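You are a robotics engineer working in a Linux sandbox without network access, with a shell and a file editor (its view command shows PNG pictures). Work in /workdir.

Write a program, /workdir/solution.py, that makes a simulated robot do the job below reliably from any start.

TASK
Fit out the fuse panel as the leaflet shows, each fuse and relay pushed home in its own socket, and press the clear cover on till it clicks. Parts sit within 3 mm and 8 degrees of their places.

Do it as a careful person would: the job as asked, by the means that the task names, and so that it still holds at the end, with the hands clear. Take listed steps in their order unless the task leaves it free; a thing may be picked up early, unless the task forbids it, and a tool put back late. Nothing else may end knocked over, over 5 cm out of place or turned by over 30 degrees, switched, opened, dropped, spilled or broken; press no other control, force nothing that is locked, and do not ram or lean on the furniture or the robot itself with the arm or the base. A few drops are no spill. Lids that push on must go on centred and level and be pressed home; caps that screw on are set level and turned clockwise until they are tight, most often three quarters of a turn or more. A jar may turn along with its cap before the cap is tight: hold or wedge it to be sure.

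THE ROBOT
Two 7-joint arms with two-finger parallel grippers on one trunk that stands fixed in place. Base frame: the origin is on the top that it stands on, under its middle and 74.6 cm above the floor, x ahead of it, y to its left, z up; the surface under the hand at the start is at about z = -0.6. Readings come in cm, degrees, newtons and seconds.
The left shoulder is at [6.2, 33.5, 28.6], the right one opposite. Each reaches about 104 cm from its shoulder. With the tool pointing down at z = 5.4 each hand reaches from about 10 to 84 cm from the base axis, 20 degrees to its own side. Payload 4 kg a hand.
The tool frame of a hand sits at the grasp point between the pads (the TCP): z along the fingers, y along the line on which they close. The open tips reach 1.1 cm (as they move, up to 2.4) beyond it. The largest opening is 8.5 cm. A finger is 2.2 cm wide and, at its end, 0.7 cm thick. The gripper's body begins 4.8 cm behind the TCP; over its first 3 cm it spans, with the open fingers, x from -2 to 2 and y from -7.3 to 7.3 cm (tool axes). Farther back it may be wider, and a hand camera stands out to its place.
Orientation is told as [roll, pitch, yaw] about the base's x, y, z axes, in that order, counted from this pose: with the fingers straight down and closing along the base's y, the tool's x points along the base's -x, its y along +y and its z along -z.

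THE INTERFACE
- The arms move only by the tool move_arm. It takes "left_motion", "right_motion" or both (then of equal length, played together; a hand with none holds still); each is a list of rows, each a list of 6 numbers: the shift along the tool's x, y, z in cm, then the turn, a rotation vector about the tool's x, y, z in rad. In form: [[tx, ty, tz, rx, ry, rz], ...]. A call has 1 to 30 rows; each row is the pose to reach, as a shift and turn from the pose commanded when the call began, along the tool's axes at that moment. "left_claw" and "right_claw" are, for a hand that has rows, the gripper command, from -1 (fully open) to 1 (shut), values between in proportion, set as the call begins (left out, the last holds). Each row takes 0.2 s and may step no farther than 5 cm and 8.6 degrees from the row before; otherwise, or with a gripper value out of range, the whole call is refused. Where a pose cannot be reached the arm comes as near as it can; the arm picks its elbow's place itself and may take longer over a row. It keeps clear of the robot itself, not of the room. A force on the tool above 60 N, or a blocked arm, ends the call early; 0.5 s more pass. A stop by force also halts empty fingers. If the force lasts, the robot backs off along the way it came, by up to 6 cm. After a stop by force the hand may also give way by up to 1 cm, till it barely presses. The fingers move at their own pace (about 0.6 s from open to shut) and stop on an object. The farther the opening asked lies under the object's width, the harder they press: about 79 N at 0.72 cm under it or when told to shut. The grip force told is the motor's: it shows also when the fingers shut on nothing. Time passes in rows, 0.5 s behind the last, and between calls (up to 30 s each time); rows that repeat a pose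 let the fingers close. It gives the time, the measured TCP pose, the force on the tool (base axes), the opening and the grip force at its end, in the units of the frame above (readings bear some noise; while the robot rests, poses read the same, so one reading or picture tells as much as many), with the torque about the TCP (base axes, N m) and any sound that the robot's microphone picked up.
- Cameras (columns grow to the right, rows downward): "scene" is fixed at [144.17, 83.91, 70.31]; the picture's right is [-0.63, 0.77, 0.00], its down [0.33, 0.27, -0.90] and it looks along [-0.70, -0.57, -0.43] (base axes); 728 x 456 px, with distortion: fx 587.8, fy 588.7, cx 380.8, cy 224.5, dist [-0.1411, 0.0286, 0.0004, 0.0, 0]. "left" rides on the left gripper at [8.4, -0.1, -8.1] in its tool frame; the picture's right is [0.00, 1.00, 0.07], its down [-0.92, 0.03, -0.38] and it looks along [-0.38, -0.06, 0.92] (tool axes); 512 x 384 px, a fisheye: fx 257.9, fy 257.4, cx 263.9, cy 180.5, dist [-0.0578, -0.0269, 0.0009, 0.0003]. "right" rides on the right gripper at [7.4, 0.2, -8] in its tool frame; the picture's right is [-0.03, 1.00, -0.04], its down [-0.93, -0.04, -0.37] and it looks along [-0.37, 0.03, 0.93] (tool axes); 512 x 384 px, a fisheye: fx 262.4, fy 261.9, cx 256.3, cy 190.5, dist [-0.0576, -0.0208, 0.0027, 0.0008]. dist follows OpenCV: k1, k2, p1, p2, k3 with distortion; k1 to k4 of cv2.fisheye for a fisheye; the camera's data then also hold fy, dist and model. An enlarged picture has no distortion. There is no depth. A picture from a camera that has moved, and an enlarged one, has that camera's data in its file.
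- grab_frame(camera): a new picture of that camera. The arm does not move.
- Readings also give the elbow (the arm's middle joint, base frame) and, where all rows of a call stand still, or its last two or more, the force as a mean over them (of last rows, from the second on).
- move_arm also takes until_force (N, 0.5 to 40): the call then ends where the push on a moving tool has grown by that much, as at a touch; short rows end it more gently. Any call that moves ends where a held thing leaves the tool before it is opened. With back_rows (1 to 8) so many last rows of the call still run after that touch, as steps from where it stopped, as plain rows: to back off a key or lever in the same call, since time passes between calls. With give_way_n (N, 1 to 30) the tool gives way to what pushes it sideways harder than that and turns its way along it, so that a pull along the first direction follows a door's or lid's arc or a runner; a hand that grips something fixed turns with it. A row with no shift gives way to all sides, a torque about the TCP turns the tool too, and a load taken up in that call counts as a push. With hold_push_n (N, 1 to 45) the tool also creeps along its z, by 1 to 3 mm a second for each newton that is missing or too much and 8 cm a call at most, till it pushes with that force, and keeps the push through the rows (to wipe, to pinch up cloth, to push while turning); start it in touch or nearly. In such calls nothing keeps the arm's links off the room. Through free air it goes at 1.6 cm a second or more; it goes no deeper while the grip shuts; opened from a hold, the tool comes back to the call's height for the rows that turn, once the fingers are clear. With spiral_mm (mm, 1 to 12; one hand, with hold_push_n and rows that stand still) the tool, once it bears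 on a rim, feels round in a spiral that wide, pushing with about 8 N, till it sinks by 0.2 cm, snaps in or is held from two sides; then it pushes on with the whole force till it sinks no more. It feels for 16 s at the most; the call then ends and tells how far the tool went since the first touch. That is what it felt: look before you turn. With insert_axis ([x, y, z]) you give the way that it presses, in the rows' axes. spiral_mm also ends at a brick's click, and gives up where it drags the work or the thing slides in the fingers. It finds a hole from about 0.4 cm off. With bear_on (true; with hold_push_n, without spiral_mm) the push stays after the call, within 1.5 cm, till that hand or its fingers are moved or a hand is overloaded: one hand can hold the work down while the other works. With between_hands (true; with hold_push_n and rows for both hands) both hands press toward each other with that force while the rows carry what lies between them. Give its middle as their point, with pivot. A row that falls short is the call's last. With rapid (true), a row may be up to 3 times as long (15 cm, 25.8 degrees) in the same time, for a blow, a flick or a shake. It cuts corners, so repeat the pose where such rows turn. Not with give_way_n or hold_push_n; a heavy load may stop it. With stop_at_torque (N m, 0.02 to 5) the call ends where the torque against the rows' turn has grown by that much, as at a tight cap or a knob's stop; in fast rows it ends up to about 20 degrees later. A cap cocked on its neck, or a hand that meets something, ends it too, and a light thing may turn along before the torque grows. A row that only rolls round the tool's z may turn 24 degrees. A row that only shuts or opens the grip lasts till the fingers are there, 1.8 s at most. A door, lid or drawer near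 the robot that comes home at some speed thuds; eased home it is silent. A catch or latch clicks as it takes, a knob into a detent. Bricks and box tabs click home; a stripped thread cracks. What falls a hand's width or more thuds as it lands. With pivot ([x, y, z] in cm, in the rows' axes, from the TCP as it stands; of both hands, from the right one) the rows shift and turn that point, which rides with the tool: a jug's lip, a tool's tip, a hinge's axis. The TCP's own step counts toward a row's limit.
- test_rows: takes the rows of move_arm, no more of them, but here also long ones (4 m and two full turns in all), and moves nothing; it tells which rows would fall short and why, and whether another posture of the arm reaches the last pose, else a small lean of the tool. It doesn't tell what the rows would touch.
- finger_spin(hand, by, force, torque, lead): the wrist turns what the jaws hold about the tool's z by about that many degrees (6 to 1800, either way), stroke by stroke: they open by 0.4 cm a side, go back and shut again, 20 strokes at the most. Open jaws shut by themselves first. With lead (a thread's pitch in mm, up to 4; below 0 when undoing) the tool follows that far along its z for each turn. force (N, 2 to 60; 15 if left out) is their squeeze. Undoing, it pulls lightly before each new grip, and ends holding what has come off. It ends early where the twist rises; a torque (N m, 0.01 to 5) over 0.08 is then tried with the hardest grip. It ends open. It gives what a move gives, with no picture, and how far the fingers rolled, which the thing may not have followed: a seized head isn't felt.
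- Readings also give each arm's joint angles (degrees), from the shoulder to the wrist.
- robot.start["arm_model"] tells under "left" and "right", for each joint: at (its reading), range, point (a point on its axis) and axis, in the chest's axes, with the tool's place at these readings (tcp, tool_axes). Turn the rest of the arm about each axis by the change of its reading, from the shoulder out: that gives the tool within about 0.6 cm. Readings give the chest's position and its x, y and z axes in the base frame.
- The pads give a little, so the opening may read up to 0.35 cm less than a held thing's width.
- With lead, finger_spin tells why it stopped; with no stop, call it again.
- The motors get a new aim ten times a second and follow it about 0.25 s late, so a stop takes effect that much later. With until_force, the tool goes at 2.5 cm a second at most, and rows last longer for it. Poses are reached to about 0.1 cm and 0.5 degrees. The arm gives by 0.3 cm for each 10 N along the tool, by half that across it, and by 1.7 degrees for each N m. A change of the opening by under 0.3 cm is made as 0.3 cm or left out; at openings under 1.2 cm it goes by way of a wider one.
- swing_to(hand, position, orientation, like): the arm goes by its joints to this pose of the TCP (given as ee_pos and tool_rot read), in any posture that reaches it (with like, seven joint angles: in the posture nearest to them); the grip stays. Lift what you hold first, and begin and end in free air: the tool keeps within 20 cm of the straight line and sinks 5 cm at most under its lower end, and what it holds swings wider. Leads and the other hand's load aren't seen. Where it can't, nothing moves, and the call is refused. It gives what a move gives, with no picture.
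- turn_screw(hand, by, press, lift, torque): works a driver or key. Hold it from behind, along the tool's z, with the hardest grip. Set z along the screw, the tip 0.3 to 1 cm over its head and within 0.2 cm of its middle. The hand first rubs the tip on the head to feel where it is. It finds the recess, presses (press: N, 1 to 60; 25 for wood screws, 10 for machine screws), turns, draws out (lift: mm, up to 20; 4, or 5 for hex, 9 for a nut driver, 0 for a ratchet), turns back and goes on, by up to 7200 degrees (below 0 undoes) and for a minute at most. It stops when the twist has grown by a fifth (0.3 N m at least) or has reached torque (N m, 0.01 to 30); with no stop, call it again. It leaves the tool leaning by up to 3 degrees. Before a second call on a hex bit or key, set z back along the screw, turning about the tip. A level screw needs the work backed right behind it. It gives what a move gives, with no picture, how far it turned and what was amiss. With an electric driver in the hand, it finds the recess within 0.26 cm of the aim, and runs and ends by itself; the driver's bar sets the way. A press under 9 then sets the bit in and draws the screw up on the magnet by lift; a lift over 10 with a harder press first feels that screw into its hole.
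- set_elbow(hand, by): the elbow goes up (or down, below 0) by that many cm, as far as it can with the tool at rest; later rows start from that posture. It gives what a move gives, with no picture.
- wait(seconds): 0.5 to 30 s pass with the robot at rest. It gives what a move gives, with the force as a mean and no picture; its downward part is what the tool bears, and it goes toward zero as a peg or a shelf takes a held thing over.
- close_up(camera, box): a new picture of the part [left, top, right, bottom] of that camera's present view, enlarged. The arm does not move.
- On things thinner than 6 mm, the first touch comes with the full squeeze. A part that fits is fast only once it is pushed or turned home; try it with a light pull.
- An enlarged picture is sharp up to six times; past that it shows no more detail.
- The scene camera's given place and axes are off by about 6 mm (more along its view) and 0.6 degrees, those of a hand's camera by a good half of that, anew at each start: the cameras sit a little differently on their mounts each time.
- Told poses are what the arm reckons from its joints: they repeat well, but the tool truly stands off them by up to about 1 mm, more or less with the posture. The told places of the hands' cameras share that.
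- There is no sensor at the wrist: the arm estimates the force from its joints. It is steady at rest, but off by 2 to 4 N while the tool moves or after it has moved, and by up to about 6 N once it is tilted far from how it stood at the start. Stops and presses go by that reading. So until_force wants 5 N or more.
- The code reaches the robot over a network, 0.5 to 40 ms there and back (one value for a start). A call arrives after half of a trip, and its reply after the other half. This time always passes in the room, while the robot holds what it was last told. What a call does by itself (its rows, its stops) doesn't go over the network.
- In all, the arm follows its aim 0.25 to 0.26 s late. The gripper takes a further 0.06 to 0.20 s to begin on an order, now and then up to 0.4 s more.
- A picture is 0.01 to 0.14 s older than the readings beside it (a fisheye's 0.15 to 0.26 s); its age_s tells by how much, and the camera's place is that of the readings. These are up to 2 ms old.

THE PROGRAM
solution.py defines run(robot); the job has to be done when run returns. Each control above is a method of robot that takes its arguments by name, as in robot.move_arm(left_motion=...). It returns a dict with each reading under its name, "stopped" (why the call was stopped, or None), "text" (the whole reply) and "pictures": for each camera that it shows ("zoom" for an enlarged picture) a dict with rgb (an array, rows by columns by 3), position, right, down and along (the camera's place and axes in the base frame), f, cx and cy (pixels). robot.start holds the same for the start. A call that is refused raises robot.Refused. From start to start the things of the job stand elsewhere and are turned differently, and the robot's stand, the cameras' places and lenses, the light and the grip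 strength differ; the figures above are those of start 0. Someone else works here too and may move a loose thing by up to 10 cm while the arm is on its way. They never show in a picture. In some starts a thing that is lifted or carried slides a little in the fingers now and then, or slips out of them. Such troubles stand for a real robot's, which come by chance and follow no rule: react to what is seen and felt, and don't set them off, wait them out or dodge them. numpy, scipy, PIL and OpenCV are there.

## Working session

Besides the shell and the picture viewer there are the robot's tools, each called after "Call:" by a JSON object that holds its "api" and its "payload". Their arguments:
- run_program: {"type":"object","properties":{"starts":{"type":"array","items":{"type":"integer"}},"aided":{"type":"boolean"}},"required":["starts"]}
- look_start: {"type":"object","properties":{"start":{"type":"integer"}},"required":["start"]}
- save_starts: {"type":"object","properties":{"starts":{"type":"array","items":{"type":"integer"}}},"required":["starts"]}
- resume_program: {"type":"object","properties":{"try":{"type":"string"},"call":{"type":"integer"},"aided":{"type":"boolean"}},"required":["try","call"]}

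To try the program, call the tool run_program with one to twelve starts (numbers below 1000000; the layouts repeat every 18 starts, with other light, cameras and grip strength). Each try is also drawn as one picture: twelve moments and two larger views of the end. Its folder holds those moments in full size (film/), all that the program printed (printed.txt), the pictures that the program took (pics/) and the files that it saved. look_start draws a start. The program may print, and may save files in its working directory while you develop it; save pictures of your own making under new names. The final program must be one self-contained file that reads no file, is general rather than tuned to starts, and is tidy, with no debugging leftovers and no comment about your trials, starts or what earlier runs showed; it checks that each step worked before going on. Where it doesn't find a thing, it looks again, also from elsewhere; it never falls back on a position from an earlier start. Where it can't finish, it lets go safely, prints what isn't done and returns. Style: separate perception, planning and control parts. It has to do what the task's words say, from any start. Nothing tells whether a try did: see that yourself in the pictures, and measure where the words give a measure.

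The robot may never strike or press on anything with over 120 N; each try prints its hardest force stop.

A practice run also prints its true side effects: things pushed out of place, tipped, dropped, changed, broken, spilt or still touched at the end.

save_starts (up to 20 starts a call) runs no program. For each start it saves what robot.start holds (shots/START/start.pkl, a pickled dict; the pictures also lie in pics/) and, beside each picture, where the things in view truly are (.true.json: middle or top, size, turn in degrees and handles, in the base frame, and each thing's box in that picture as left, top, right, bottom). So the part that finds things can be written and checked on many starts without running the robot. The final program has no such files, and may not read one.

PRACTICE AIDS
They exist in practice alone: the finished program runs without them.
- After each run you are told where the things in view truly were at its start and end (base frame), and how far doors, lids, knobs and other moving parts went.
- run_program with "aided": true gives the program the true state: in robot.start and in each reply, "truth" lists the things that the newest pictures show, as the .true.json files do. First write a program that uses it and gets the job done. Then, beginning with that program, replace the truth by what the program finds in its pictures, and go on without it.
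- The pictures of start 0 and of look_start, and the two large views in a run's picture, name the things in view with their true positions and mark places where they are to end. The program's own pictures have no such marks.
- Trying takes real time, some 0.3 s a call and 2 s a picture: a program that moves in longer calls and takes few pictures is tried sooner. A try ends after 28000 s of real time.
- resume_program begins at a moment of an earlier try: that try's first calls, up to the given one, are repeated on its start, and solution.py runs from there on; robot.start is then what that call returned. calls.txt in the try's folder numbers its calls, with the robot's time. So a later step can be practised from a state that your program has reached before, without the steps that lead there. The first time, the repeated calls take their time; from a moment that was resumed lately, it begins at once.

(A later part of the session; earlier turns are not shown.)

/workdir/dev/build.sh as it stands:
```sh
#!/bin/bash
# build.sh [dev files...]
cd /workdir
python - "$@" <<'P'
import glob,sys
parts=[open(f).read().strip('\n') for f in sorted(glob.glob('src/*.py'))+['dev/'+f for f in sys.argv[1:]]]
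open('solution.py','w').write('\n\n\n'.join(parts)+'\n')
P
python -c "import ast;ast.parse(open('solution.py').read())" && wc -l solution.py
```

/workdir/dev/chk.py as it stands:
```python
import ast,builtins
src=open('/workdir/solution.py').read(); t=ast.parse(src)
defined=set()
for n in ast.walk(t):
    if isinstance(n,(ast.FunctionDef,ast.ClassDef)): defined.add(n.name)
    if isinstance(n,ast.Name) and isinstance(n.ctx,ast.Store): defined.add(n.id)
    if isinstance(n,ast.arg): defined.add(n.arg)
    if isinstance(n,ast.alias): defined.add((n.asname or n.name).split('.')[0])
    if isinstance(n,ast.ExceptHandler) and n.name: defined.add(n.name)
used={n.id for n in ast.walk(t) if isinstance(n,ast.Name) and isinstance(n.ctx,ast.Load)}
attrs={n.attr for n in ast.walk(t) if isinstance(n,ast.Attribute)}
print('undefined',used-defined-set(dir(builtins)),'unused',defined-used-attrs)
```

```bash
cd /workdir && dev/build.sh && python dev/chk.py && cp solution.py dev/final_v3.py && sed -n 1,460p solution.py
```

```text
2397 solution.py
undefined set() unused {'_', 'run'}
"""Fit out the fuse panel: the relays, the fuses by rising rating, then the clear cover.

Lengths are in cm, forces in N, angles in radians unless a name says degrees.
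A pose is a 4 x 4 matrix in the robot's base frame.
"""
import collections
import functools
import itertools

import cv2
import numpy as np
from scipy import ndimage
from scipy.optimize import least_squares, linear_sum_assignment
from scipy.sparse import csr_matrix
from scipy.sparse.csgraph import dijkstra
from scipy.spatial.transform import Rotation

X, Y, Z = np.eye(3)
TOOL_DOWN = np.diag([-1.0, 1.0, -1.0])


class Trouble(Exception):
    """A step did not work out; the message says what was seen or felt."""


# ======================================================================================
# Geometry
# ======================================================================================

def pose(axes=np.eye(3), position=(0.0, 0.0, 0.0)):
    axes, position = np.asarray(axes, float), np.asarray(position, float)
    out = np.zeros(np.broadcast_shapes(axes.shape[:-2], position.shape[:-1]) + (4, 4))
    out[..., :3, :3], out[..., :3, 3], out[..., 3, 3] = axes, position, 1.0
    return out


def inverse(frame):
    return np.linalg.inv(frame)


def shifted(frame, shift):
    """The pose moved by a shift given in base axes."""
    return pose(frame[..., :3, :3], frame[..., :3, 3] + shift)


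def transform(frame, points):
    """Points (m, 3) of one or many frames, in the base frame: (..., m, 3)."""
    return np.asarray(points, float) @ np.swapaxes(frame[..., :3, :3], -1, -2) + frame[..., None, :3, 3]


def rotation(vectors):
    vectors = np.array(vectors, float)
    return Rotation.from_rotvec(vectors.reshape(-1, 3)).as_matrix().reshape(vectors.shape[:-1] + (3, 3))


def turn(axis, degrees):
    return rotation(np.multiply.outer(np.radians(degrees), axis))


def rotation_vector(axes):
    return Rotation.from_matrix(axes).as_rotvec()


def difference(a, b):
    """Distance and angle in degrees between two poses."""
    angle = np.linalg.norm(rotation_vector(a[:3, :3].T @ b[:3, :3]))
    return np.linalg.norm(a[:3, 3] - b[:3, 3]), np.degrees(angle)


def norm(vectors):
    return np.linalg.norm(vectors, axis=-1)


def unit(vectors):
    return vectors / np.maximum(norm(vectors), 1e-9)[..., None]


def grid(*values):
    """All combinations of the values, one to a row."""
    return np.stack(np.meshgrid(*values, indexing="ij"), -1).reshape(-1, len(values)).astype(float)


def sheet(frame, xs, ys, z=0.0):
    """Points of a plane of the frame, laid out as a picture: rows by ys, columns by xs."""
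    return transform(frame, grid(ys, xs, [z])[:, [1, 0, 2]]).reshape(len(ys), len(xs), 3)


class Box:
    """A box about a frame's origin, grown all round by a radius."""

    def __init__(self, frame, half, radius=0.0):
        self.frame, self.half, self.radius = frame, np.asarray(half, float), radius

    @classmethod
    def between(cls, frame, low, high, radius=0.0):
        low, high = np.asarray(low, float), np.asarray(high, float)
        return cls(frame @ pose(position=(low + high) / 2), np.abs(high - low) / 2, radius)

    @classmethod
    def rod(cls, a, b, radius):
        a, b = np.asarray(a, float), np.asarray(b, float)
        axes = np.linalg.svd((b - a)[:, None])[0]
        return cls(pose(axes, (a + b) / 2), [norm(b - a) / 2, 0, 0], radius)

    def distance(self, points):
        over = np.abs((points - self.frame[:3, 3]) @ self.frame[:3, :3]) - self.half
        return norm(np.maximum(over, 0)) + np.minimum(over.max(-1), 0) - self.radius

    def grown(self, margin):
        return Box(self.frame, self.half, self.radius + margin)

    def surface(self, spacing):
        points = grid(*[np.linspace(-h, h, int(np.ceil(2 * h / spacing)) + 1) for h in self.half])
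        return transform(self.frame, points[(np.abs(points) > self.half - 1e-6).any(1)])


# ======================================================================================
# Perception: pictures
# ======================================================================================

class Camera:
    """What calibration finds out about a hand camera: the errors of its mount and of its arm's joints, and its colours."""

    def __init__(self, mount=np.eye(4), joint_errors_deg=np.zeros(7)):
        self.mount, self.joint_errors_deg = mount, joint_errors_deg
        self.palette = None

    def correction(self, twists):
        """What takes a told pose of the hand to the true one, in a posture with these twists."""
        return np.eye(4) + twists @ self.joint_errors_deg


class View:
    """A picture with the data of its camera, and the twists of the arm that held it."""

    def __init__(self, picture, camera=None, twists=np.zeros((4, 4, 7))):
        self.rgb = np.ascontiguousarray(picture["rgb"], np.uint8)
        axes = np.array([picture["right"], picture["down"], picture["along"]], float).T
        self.told = pose(Rotation.from_matrix(axes).as_matrix(), picture["position"])
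        self.camera, self.twists = camera or Camera(), twists
        self.focal = np.array([picture["f"], picture.get("fy", picture["f"])], float)
        self.centre = np.array([picture["cx"], picture["cy"]], float) - 0.5
        self.fisheye = picture.get("model") == "fisheye"
        self.distortion = picture.get("dist")
        self.size = np.array(self.rgb.shape[1::-1])

    def frame_by(self, camera):
        return camera.correction(self.twists) @ self.told @ camera.mount

    @property
    def frame(self):
        return self.frame_by(self.camera)

    @property
    def position(self):
        return self.frame[:3, 3]

    def project(self, points, frame=None):
        frame = self.frame if frame is None else frame
        local = (points - frame[:3, 3]) @ frame[:3, :3]
        flat = local[..., :2] / np.maximum(local[..., 2:], 1e-3)
        if self.distortion is not None:
            radius = np.maximum(norm(flat)[..., None], 1e-9)
            bent = np.arctan(radius) if self.fisheye else radius
            square = np.minimum(bent, 1.3) ** 2
            terms = self.distortion if self.fisheye else self.distortion[:2]
            flat = flat * bent / radius * (1 + sum(k * square ** (i + 1) for i, k in enumerate(terms)))
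        return flat * self.focal + self.centre

    def rays(self, pixels):
        """Directions of pixels of an enlarged picture, which has no distortion."""
        flat = (np.asarray(pixels, float) - self.centre) / self.focal
        return unit(np.concatenate([flat, np.ones_like(flat[..., :1])], -1)) @ self.frame[:3, :3].T

    def on_level(self, pixels, height):
        rays = self.rays(pixels)
        return self.position + rays * (height - self.position[2]) / np.minimum(rays[..., 2:], -1e-3)

    def shows(self, pixels, border=1):
        return ((pixels >= border) & (pixels <= self.size - 1 - border)).all(-1)

    def sample(self, image, points):
        """Values of an image of this view at points in the room, and which of them it shows."""
        pixels = self.project(points)
        flat = np.clip(pixels, -9, 9999).reshape(-1, 2).astype(np.float32)
        table = np.resize(flat, (len(flat) // 1024 + 1, 1024, 2))
        values = cv2.remap(image, table, None, cv2.INTER_LINEAR, borderMode=cv2.BORDER_REPLICATE)
        values = values.reshape((-1,) + image.shape[2:])[:len(flat)]
        return values.reshape(pixels.shape[:-1] + image.shape[2:]), self.shows(pixels)

    def grey(self):
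        return self.rgb.astype(np.float32).mean(2)


# ======================================================================================
# Perception: the panel, which is also the target that the hand cameras are calibrated on
# ======================================================================================

# The kit's drawing sizes. The panel's frame is at the middle of its top, y towards the relays.
PANEL_HALF = (9.7, 6.9)
PANEL_HEIGHT = 3.41
LEDGE_DEPTH = 0.6
SOCKETS = np.array([(x, y, 0.0) for y in (-4.6, -0.3) for x in np.linspace(-7.5, 7.5, 6)]
                   + [(x, 4.5, 0.0) for x in np.linspace(-6.9, 6.9, 4)])
PAD_HALVES = np.array([(0.665, 1.615)] * 12 + [(1.42, 1.615)] * 4)
FIRST_LETTERS = {       # where each label begins, and its first letter in squares of 0.08 cm
    "20 A": (-0.48, "+###+. #####+ +++### ..+##+ .+##++ +##+.. ####++ #####+ ......"),
    "30 A": (-0.48, "+###+. #####+ +++### ..###+ ..###+ +++### #####+ +###+. ......"),
    "40 A": (-0.48, "..+#+. .+###+ .####+ +####+ ###### ###### +++##+ ...++. ......"),
    "50 A": (-0.48, "+###+. ###++. ###+.+ #####+ +++### ++.### #####+ +###+. ......"),
    "60 A": (-0.48, ".###+. #####+ ##++++ #####+ ###### ##+### #####+ +###+. ......"),
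    "pump": (-1.12, "+##++. #####+ ##.+## ##+### ####++ ##.... #+.... +..... ......"),
    "fan": (-0.88, "+####+ ###+++ ##+... ###+++ #####+ ##+... ##.... ++.... ......"),
    "horn": (-1.12, "+...++ #+..## ##.+## ###### ##++## #+..## #+..## +..... ......"),
}
RELAYS = ("pump", "fan", "horn")
PALE_RELAYS = ("pump", "horn")
FUSES = ("20 A", "30 A", "40 A", "50 A", "60 A")


class Panel:
    def __init__(self, position, yaw, scale):
        self.yaw, self.scale = yaw, scale
        self.frame = pose(rotation(yaw * Z), position)
        self.centre = self.frame[:3, 3]
        self.bench = self.centre[2] - PANEL_HEIGHT * scale

    def place(self, points):
        """Points of the drawing, in the base frame."""
        return np.asarray(points, float) * self.scale @ self.frame[:3, :3].T + self.centre

    def socket(self, index):
        """The frame of a socket; the index after the last one is the cover's place."""
        if index == len(SOCKETS):
            return self.frame @ pose(turn(Z, 90))
        return pose(self.frame[:3, :3], self.place(SOCKETS[index]))

    def boxes(self):
        """The block with the sockets, its ledge, base plate, bolts and cable."""
        blocks = [((0, 0), PANEL_HALF, 0), ((0, 0), (10.1, 7.3), -LEDGE_DEPTH), ((0, 0), (12.15, 8.0), -2.62)]
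        blocks += [(bolt, (0.55, 0.55), -2.05) for bolt in grid((-11.25, 11.25), (-7.05, 7.05))]
        cable = self.place([(-6, 7, -1.6), (-6, 9, -1.7), (-2, 10.8, -2.7), (4.6, 10.8, -2.75)])
        return [Box.between(self.frame, np.r_[np.subtract(middle, half), -PANEL_HEIGHT] * self.scale,
                            np.r_[np.add(middle, half), top] * self.scale) for middle, half, top in blocks
                ] + [Box.rod(a, b, 0.65 * self.scale) for a, b in zip(cable, cable[1:])]


def panel_drawing(step):
    """The panel's top from above: dark, with light pads and a label in front of each."""
    xs, ys = np.meshgrid(*[np.arange(-13, 13.001, step)] * 2)
    image = np.zeros(xs.shape, np.float32)
    for (x, y, _), (half_x, half_y) in zip(SOCKETS, PAD_HALVES):
        image[(abs(xs - x) < half_x) & (abs(ys - y) < half_y)] = 1.0
        image[(abs(xs - x) < 0.75 * half_x) & (abs(ys - y + 2.02) < 0.32)] = 0.9
    top = (abs(xs) < PANEL_HALF[0]) & (abs(ys) < PANEL_HALF[1])
    return image, top.astype(np.float32)


def match_panel(view, centre, reach, cell, yaws_deg, scales):
    """The best match of the drawing within a reach of the centre: its score and the panel."""
    steps = np.arange(-reach - 13, reach + 13, cell)
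    points = sheet(pose(position=centre), steps, steps)
    blur = 0.4 * cell * view.focal[0] / norm(view.position - centre)
    image, shown = view.sample(np.sqrt(cv2.GaussianBlur(view.grey(), (0, 0), blur)), points)
    image[~shown] = np.median(image)
    drawing, top = panel_drawing(0.1)
    drawing = cv2.GaussianBlur(drawing, (0, 0), 5 * cell)
    half = int(13 / cell)
    best = (-1.0, None)
    for yaw, scale in itertools.product(yaws_deg, scales):
        warp = cv2.getRotationMatrix2D((130, 130), -float(yaw), 0.1 * scale / cell)
        warp[:, 2] += half - 130
        wanted, mask = (cv2.warpAffine(a, warp, (2 * half + 1,) * 2) for a in (drawing, top))
        wanted = (wanted - (wanted * mask).sum() / mask.sum()) * mask
        product, total, squares = (cv2.matchTemplate(a, b, cv2.TM_CCORR)
                                   for a, b in ((image, wanted), (image, mask), (image ** 2, mask)))
        spread = np.maximum(squares - total ** 2 / mask.sum(), 0.3 * mask.sum())
        _, score, _, (column, row) = cv2.minMaxLoc(product / np.sqrt(spread * (wanted ** 2).sum()))
        if score > best[0]:
            best = (score, Panel(points[row + half, column + half], np.radians(yaw), scale))
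    return best


def search_panel(view, centre=(50.0, 0.0, 2.7), reach=50):
    """Looks for the panel anywhere in a view; the place is only as good as the guessed height."""
    _, rough = match_panel(view, np.array(centre), reach, 0.4, range(0, 360, 5), (0.9, 0.97, 1.04))
    yaws = np.degrees(rough.yaw) + np.add.outer([0, 180], np.arange(-4, 4.1, 1.0)).ravel()
    return match_panel(view, rough.centre, 3, 0.15, yaws, rough.scale * np.linspace(0.94, 1.06, 9))


def peak(profiles, offsets):
    """The offset at which each profile is highest, between samples, and its height."""
    index = np.clip(profiles.argmax(-1), 1, len(offsets) - 2)
    before, at, after = (np.take_along_axis(profiles, index[..., None] + k, -1)[..., 0] for k in (-1, 0, 1))
    between = np.clip(0.5 * (before - after) / np.minimum(before - 2 * at + after, -1e-6), -1, 1)
    return offsets[index] + between * (offsets[1] - offsets[0]), at


def pad_pixels(view, panel):
    """The sockets whose pads the view shows whole, and the pixels of their middles."""
    grey, offsets = view.grey(), np.arange(-0.24, 0.241, 0.01)
    indices, pixels = [], []
    for index, (middle, (half_x, half_y)) in enumerate(zip(SOCKETS, PAD_HALVES)):
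        sides = ((X, Y, half_x, half_y), (-X, Y, half_x, half_y), (Y, X, half_y, half_x), (-Y, X, half_y, half_x))
        points = [middle + out * (far + offsets[:, None, None]) + along * np.linspace(0.2 - wide, wide - 0.2, 20)[:, None]
                  for out, along, far, wide in sides]
        values, shown = view.sample(grey, panel.place(points))
        pad_grey = np.median(values[:2, :8])
        profiles = np.minimum(values, pad_grey).mean(2) / max(pad_grey, 1.0)
        edges, strengths = peak(-ndimage.gaussian_filter1d(profiles, 2, order=1), offsets)
        true_size = max(abs(edges[0] + edges[1]), abs(edges[2] + edges[3])) < 0.12
        if shown.all() and true_size and strengths.min() > 0.008:
            indices.append(index)
            shift = (X * (edges[0] - edges[1]) + Y * (edges[2] - edges[3])) / 2
            pixels.append(view.project(panel.place(middle + shift)))
    return np.array(indices, int), np.reshape(pixels, (-1, 2))


def sight_panel(view, panel):
    """Finds the pads in a view that is not calibrated yet: (view, indices, pixels) or None."""
    score, seen = match_panel(view, panel.centre, 4, 0.12, np.degrees(panel.yaw) + np.arange(-2.4, 2.5, 0.8),
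                              panel.scale * np.linspace(0.95, 1.05, 9))
    indices, pixels = pad_pixels(view, seen)
    return (view, indices, pixels) if score > 0.5 and len(indices) >= 6 else None


def small_move(values):
    """A pose from a shift in cm and a rotation vector in degrees."""
    return pose(rotation(np.radians(values[..., 3:])), values[..., :3])


def calibrate(sightings, touches, panel):
    """Fits the panel and the cameras' errors to the sightings, given by camera, and to touches on the panel's top.

    A touch is the arm's camera, its twists and the told pose. Each picture may be a little off in its own way.
    Corrects the cameras and returns the panel.
    """
    seen = [sighting for camera in sightings for sighting in sightings[camera]]
    usual = np.r_[np.tile([1.0] * 6 + [0.08] * 7, len(sightings)), np.full(6 * len(seen), 0.03)]

    def unpack(values):
        _, of_cameras, of_pictures = np.split(values, [5, 5 + 13 * len(sightings)])
        guesses = {camera: Camera(small_move(row[:6]), row[6:]) for camera, row in zip(sightings, of_cameras.reshape(-1, 13))}
        return Panel(values[:3], values[3], values[4]), guesses, small_move(of_pictures.reshape(-1, 6))

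    def errors(values):
        fitted, guesses, offsets = unpack(values)
        felt_heights = [(guesses[camera].correction(twists) @ told)[2, 3] for camera, twists, told in touches]
        out = [values[5:] / usual, np.subtract(felt_heights, fitted.centre[2]) / 0.02]
        for (view, indices, pixels), offset in zip(seen, offsets):
            miss = view.project(fitted.place(SOCKETS[indices]), view.frame_by(guesses[view.camera]) @ offset) - pixels
            out.append(miss.ravel() / 0.15)
        return np.concatenate(out)

    first = np.r_[panel.centre, panel.yaw, panel.scale, 0 * usual]
    rough = least_squares(errors, first, max_nfev=8)
    fitted, guesses, _ = unpack(least_squares(errors, rough.x, loss="soft_l1", f_scale=2, max_nfev=10).x)
    for camera, guess in guesses.items():
        camera.mount, camera.joint_errors_deg = guess.mount, guess.joint_errors_deg
    return fitted


def label_match(view, panel, index, kind):
    """How well the label in front of a socket matches a kind of part."""
    left, letter = FIRST_LETTERS[kind]
    letter = np.array([[".+#".index(c) for c in row] for row in letter.split()], np.float32)
    letter = cv2.resize(letter, None, fx=4, fy=4)
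    points = sheet(pose(position=SOCKETS[index]), left + np.arange(-0.11, 0.6, 0.02), np.arange(-1.57, -2.52, -0.02))
    return cv2.matchTemplate(view.sample(view.grey(), panel.place(points))[0], letter, cv2.TM_CCOEFF_NORMED).max()


def label_views(views, panel, index):
    corners = panel.place(SOCKETS[index] + grid([-1.4, 1.4], [-2.6, -1.5], [0]))
    return [view for view in views if view.shows(view.project(corners)).all()]


def read_labels(views, panel):
    """The kind of part that each socket's label asks for; None unless all of them are plain to read."""
    labels = []
    for index, socket in enumerate(SOCKETS):
        showing = label_views(views, panel, index)
        if not showing:
            return None
        *_, (second, _), (best, label) = sorted((np.mean([label_match(view, panel, index, kind) for view in showing]), kind)
                                                for kind in (RELAYS if socket[1] > 0 else FUSES))
        if best < max(0.65, second + 0.015):
            return None
        labels.append(label)
    return labels


# ======================================================================================
# Perception: colours
# ======================================================================================

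HUES_DEG = {"20 A": -86, "30 A": -142, "40 A": -64, "50 A": -2, "60 A": 147}


def ramp(values, low, high):
    return np.clip((values - low) / (high - low), 0, 1)


def tones(rgb):
    """Logarithms of red over green, blue over green, and the brightness."""
    logs = np.log(np.asarray(rgb, np.float32) + 10)
    return np.stack([logs[..., 0] - logs[..., 1], logs[..., 2] - logs[..., 1], logs.max(-1)], -1)


def hue_gap(a_deg, b_deg):
    return np.abs((a_deg - b_deg + 180) % 360 - 180)


class Palette:
    """How one camera shows white and the bench, measured on the pads and beside the panel."""

    def __init__(self, views, panel):
        def measure(points):
            samples = [view.sample(view.rgb, panel.place(points)) for view in views]
            return np.median(tones(np.vstack([rgb[shown] for rgb, shown in samples])), 0)[:2]

        self.white = measure(SOCKETS) + np.float32([0.03, -0.04])
        self.bench = measure(grid(range(-14, 15), (-14, -12, -10, 13, 15), [-PANEL_HEIGHT])) - self.white

    def bench_brightness(self, view):
        tone = tones(view.rgb[::6, ::6]).reshape(-1, 3)
        bench = norm(tone[:, :2] - self.white - self.bench) < 0.4 * norm(self.bench)
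        return np.percentile(tone[bench if bench.mean() > 0.03 else slice(None), 2], 60)


class Colours:
    """What the pixels of a view, or of a patch of it, look like."""

    def __init__(self, view, rgb):
        palette, tone = view.camera.palette, tones(rgb)
        self.chroma = tone[..., :2] - palette.white
        self.light = tone[..., 2] - palette.bench_brightness(view)
        self.strength = norm(self.chroma)
        self.hue = np.degrees(np.arctan2(self.chroma[..., 1], self.chroma[..., 0]))
        bench_strength = norm(palette.bench)
        self.washed_out = (rgb[..., 0] > 244) & (rgb[..., 2] < 228)
        self.vivid = np.where(self.washed_out, ramp(self.strength, 0.12, 0.22),
                              ramp(self.strength - bench_strength, 0.1, 0.3) * ramp(self.light, -0.9, -0.5))
        along = self.chroma @ unit(palette.bench)
        self.grey = ramp(self.strength, 0.26, 0.17) * np.maximum(ramp(along / bench_strength, 0.75, 0.4), ramp(self.light, 0.3, 0.45))
        self.pale = np.maximum(self.grey, rgb.min(-1) > 235) * ramp(self.light, -0.25, 0.05)
        self.dark = ramp(self.light, -0.3, -0.55) * ramp(self.strength, 0.45, 0.3)
        self.wood = (hue_gap(self.hue, -55) < 35) & (self.strength > 0.13) & (self.light > -0.45)
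        across = np.sqrt(np.maximum(self.strength ** 2 - along ** 2, 0))
        self.bench = ((along > 0.6 * bench_strength) & (along < bench_strength + 0.2) & (across < 0.1)
                      & (np.abs(self.light + 0.1) < 0.45))

    def mean_hue(self, mask):
        return np.degrees(np.arctan2(*self.chroma[mask].mean(0)[::-1]))

    def body(self, part):
        if part.is_fuse:
            return self.vivid * ramp(hue_gap(self.hue, part.hue) - 30 * self.washed_out, 24, 12)
        return self.pale if part.kind in PALE_RELAYS else self.dark
```

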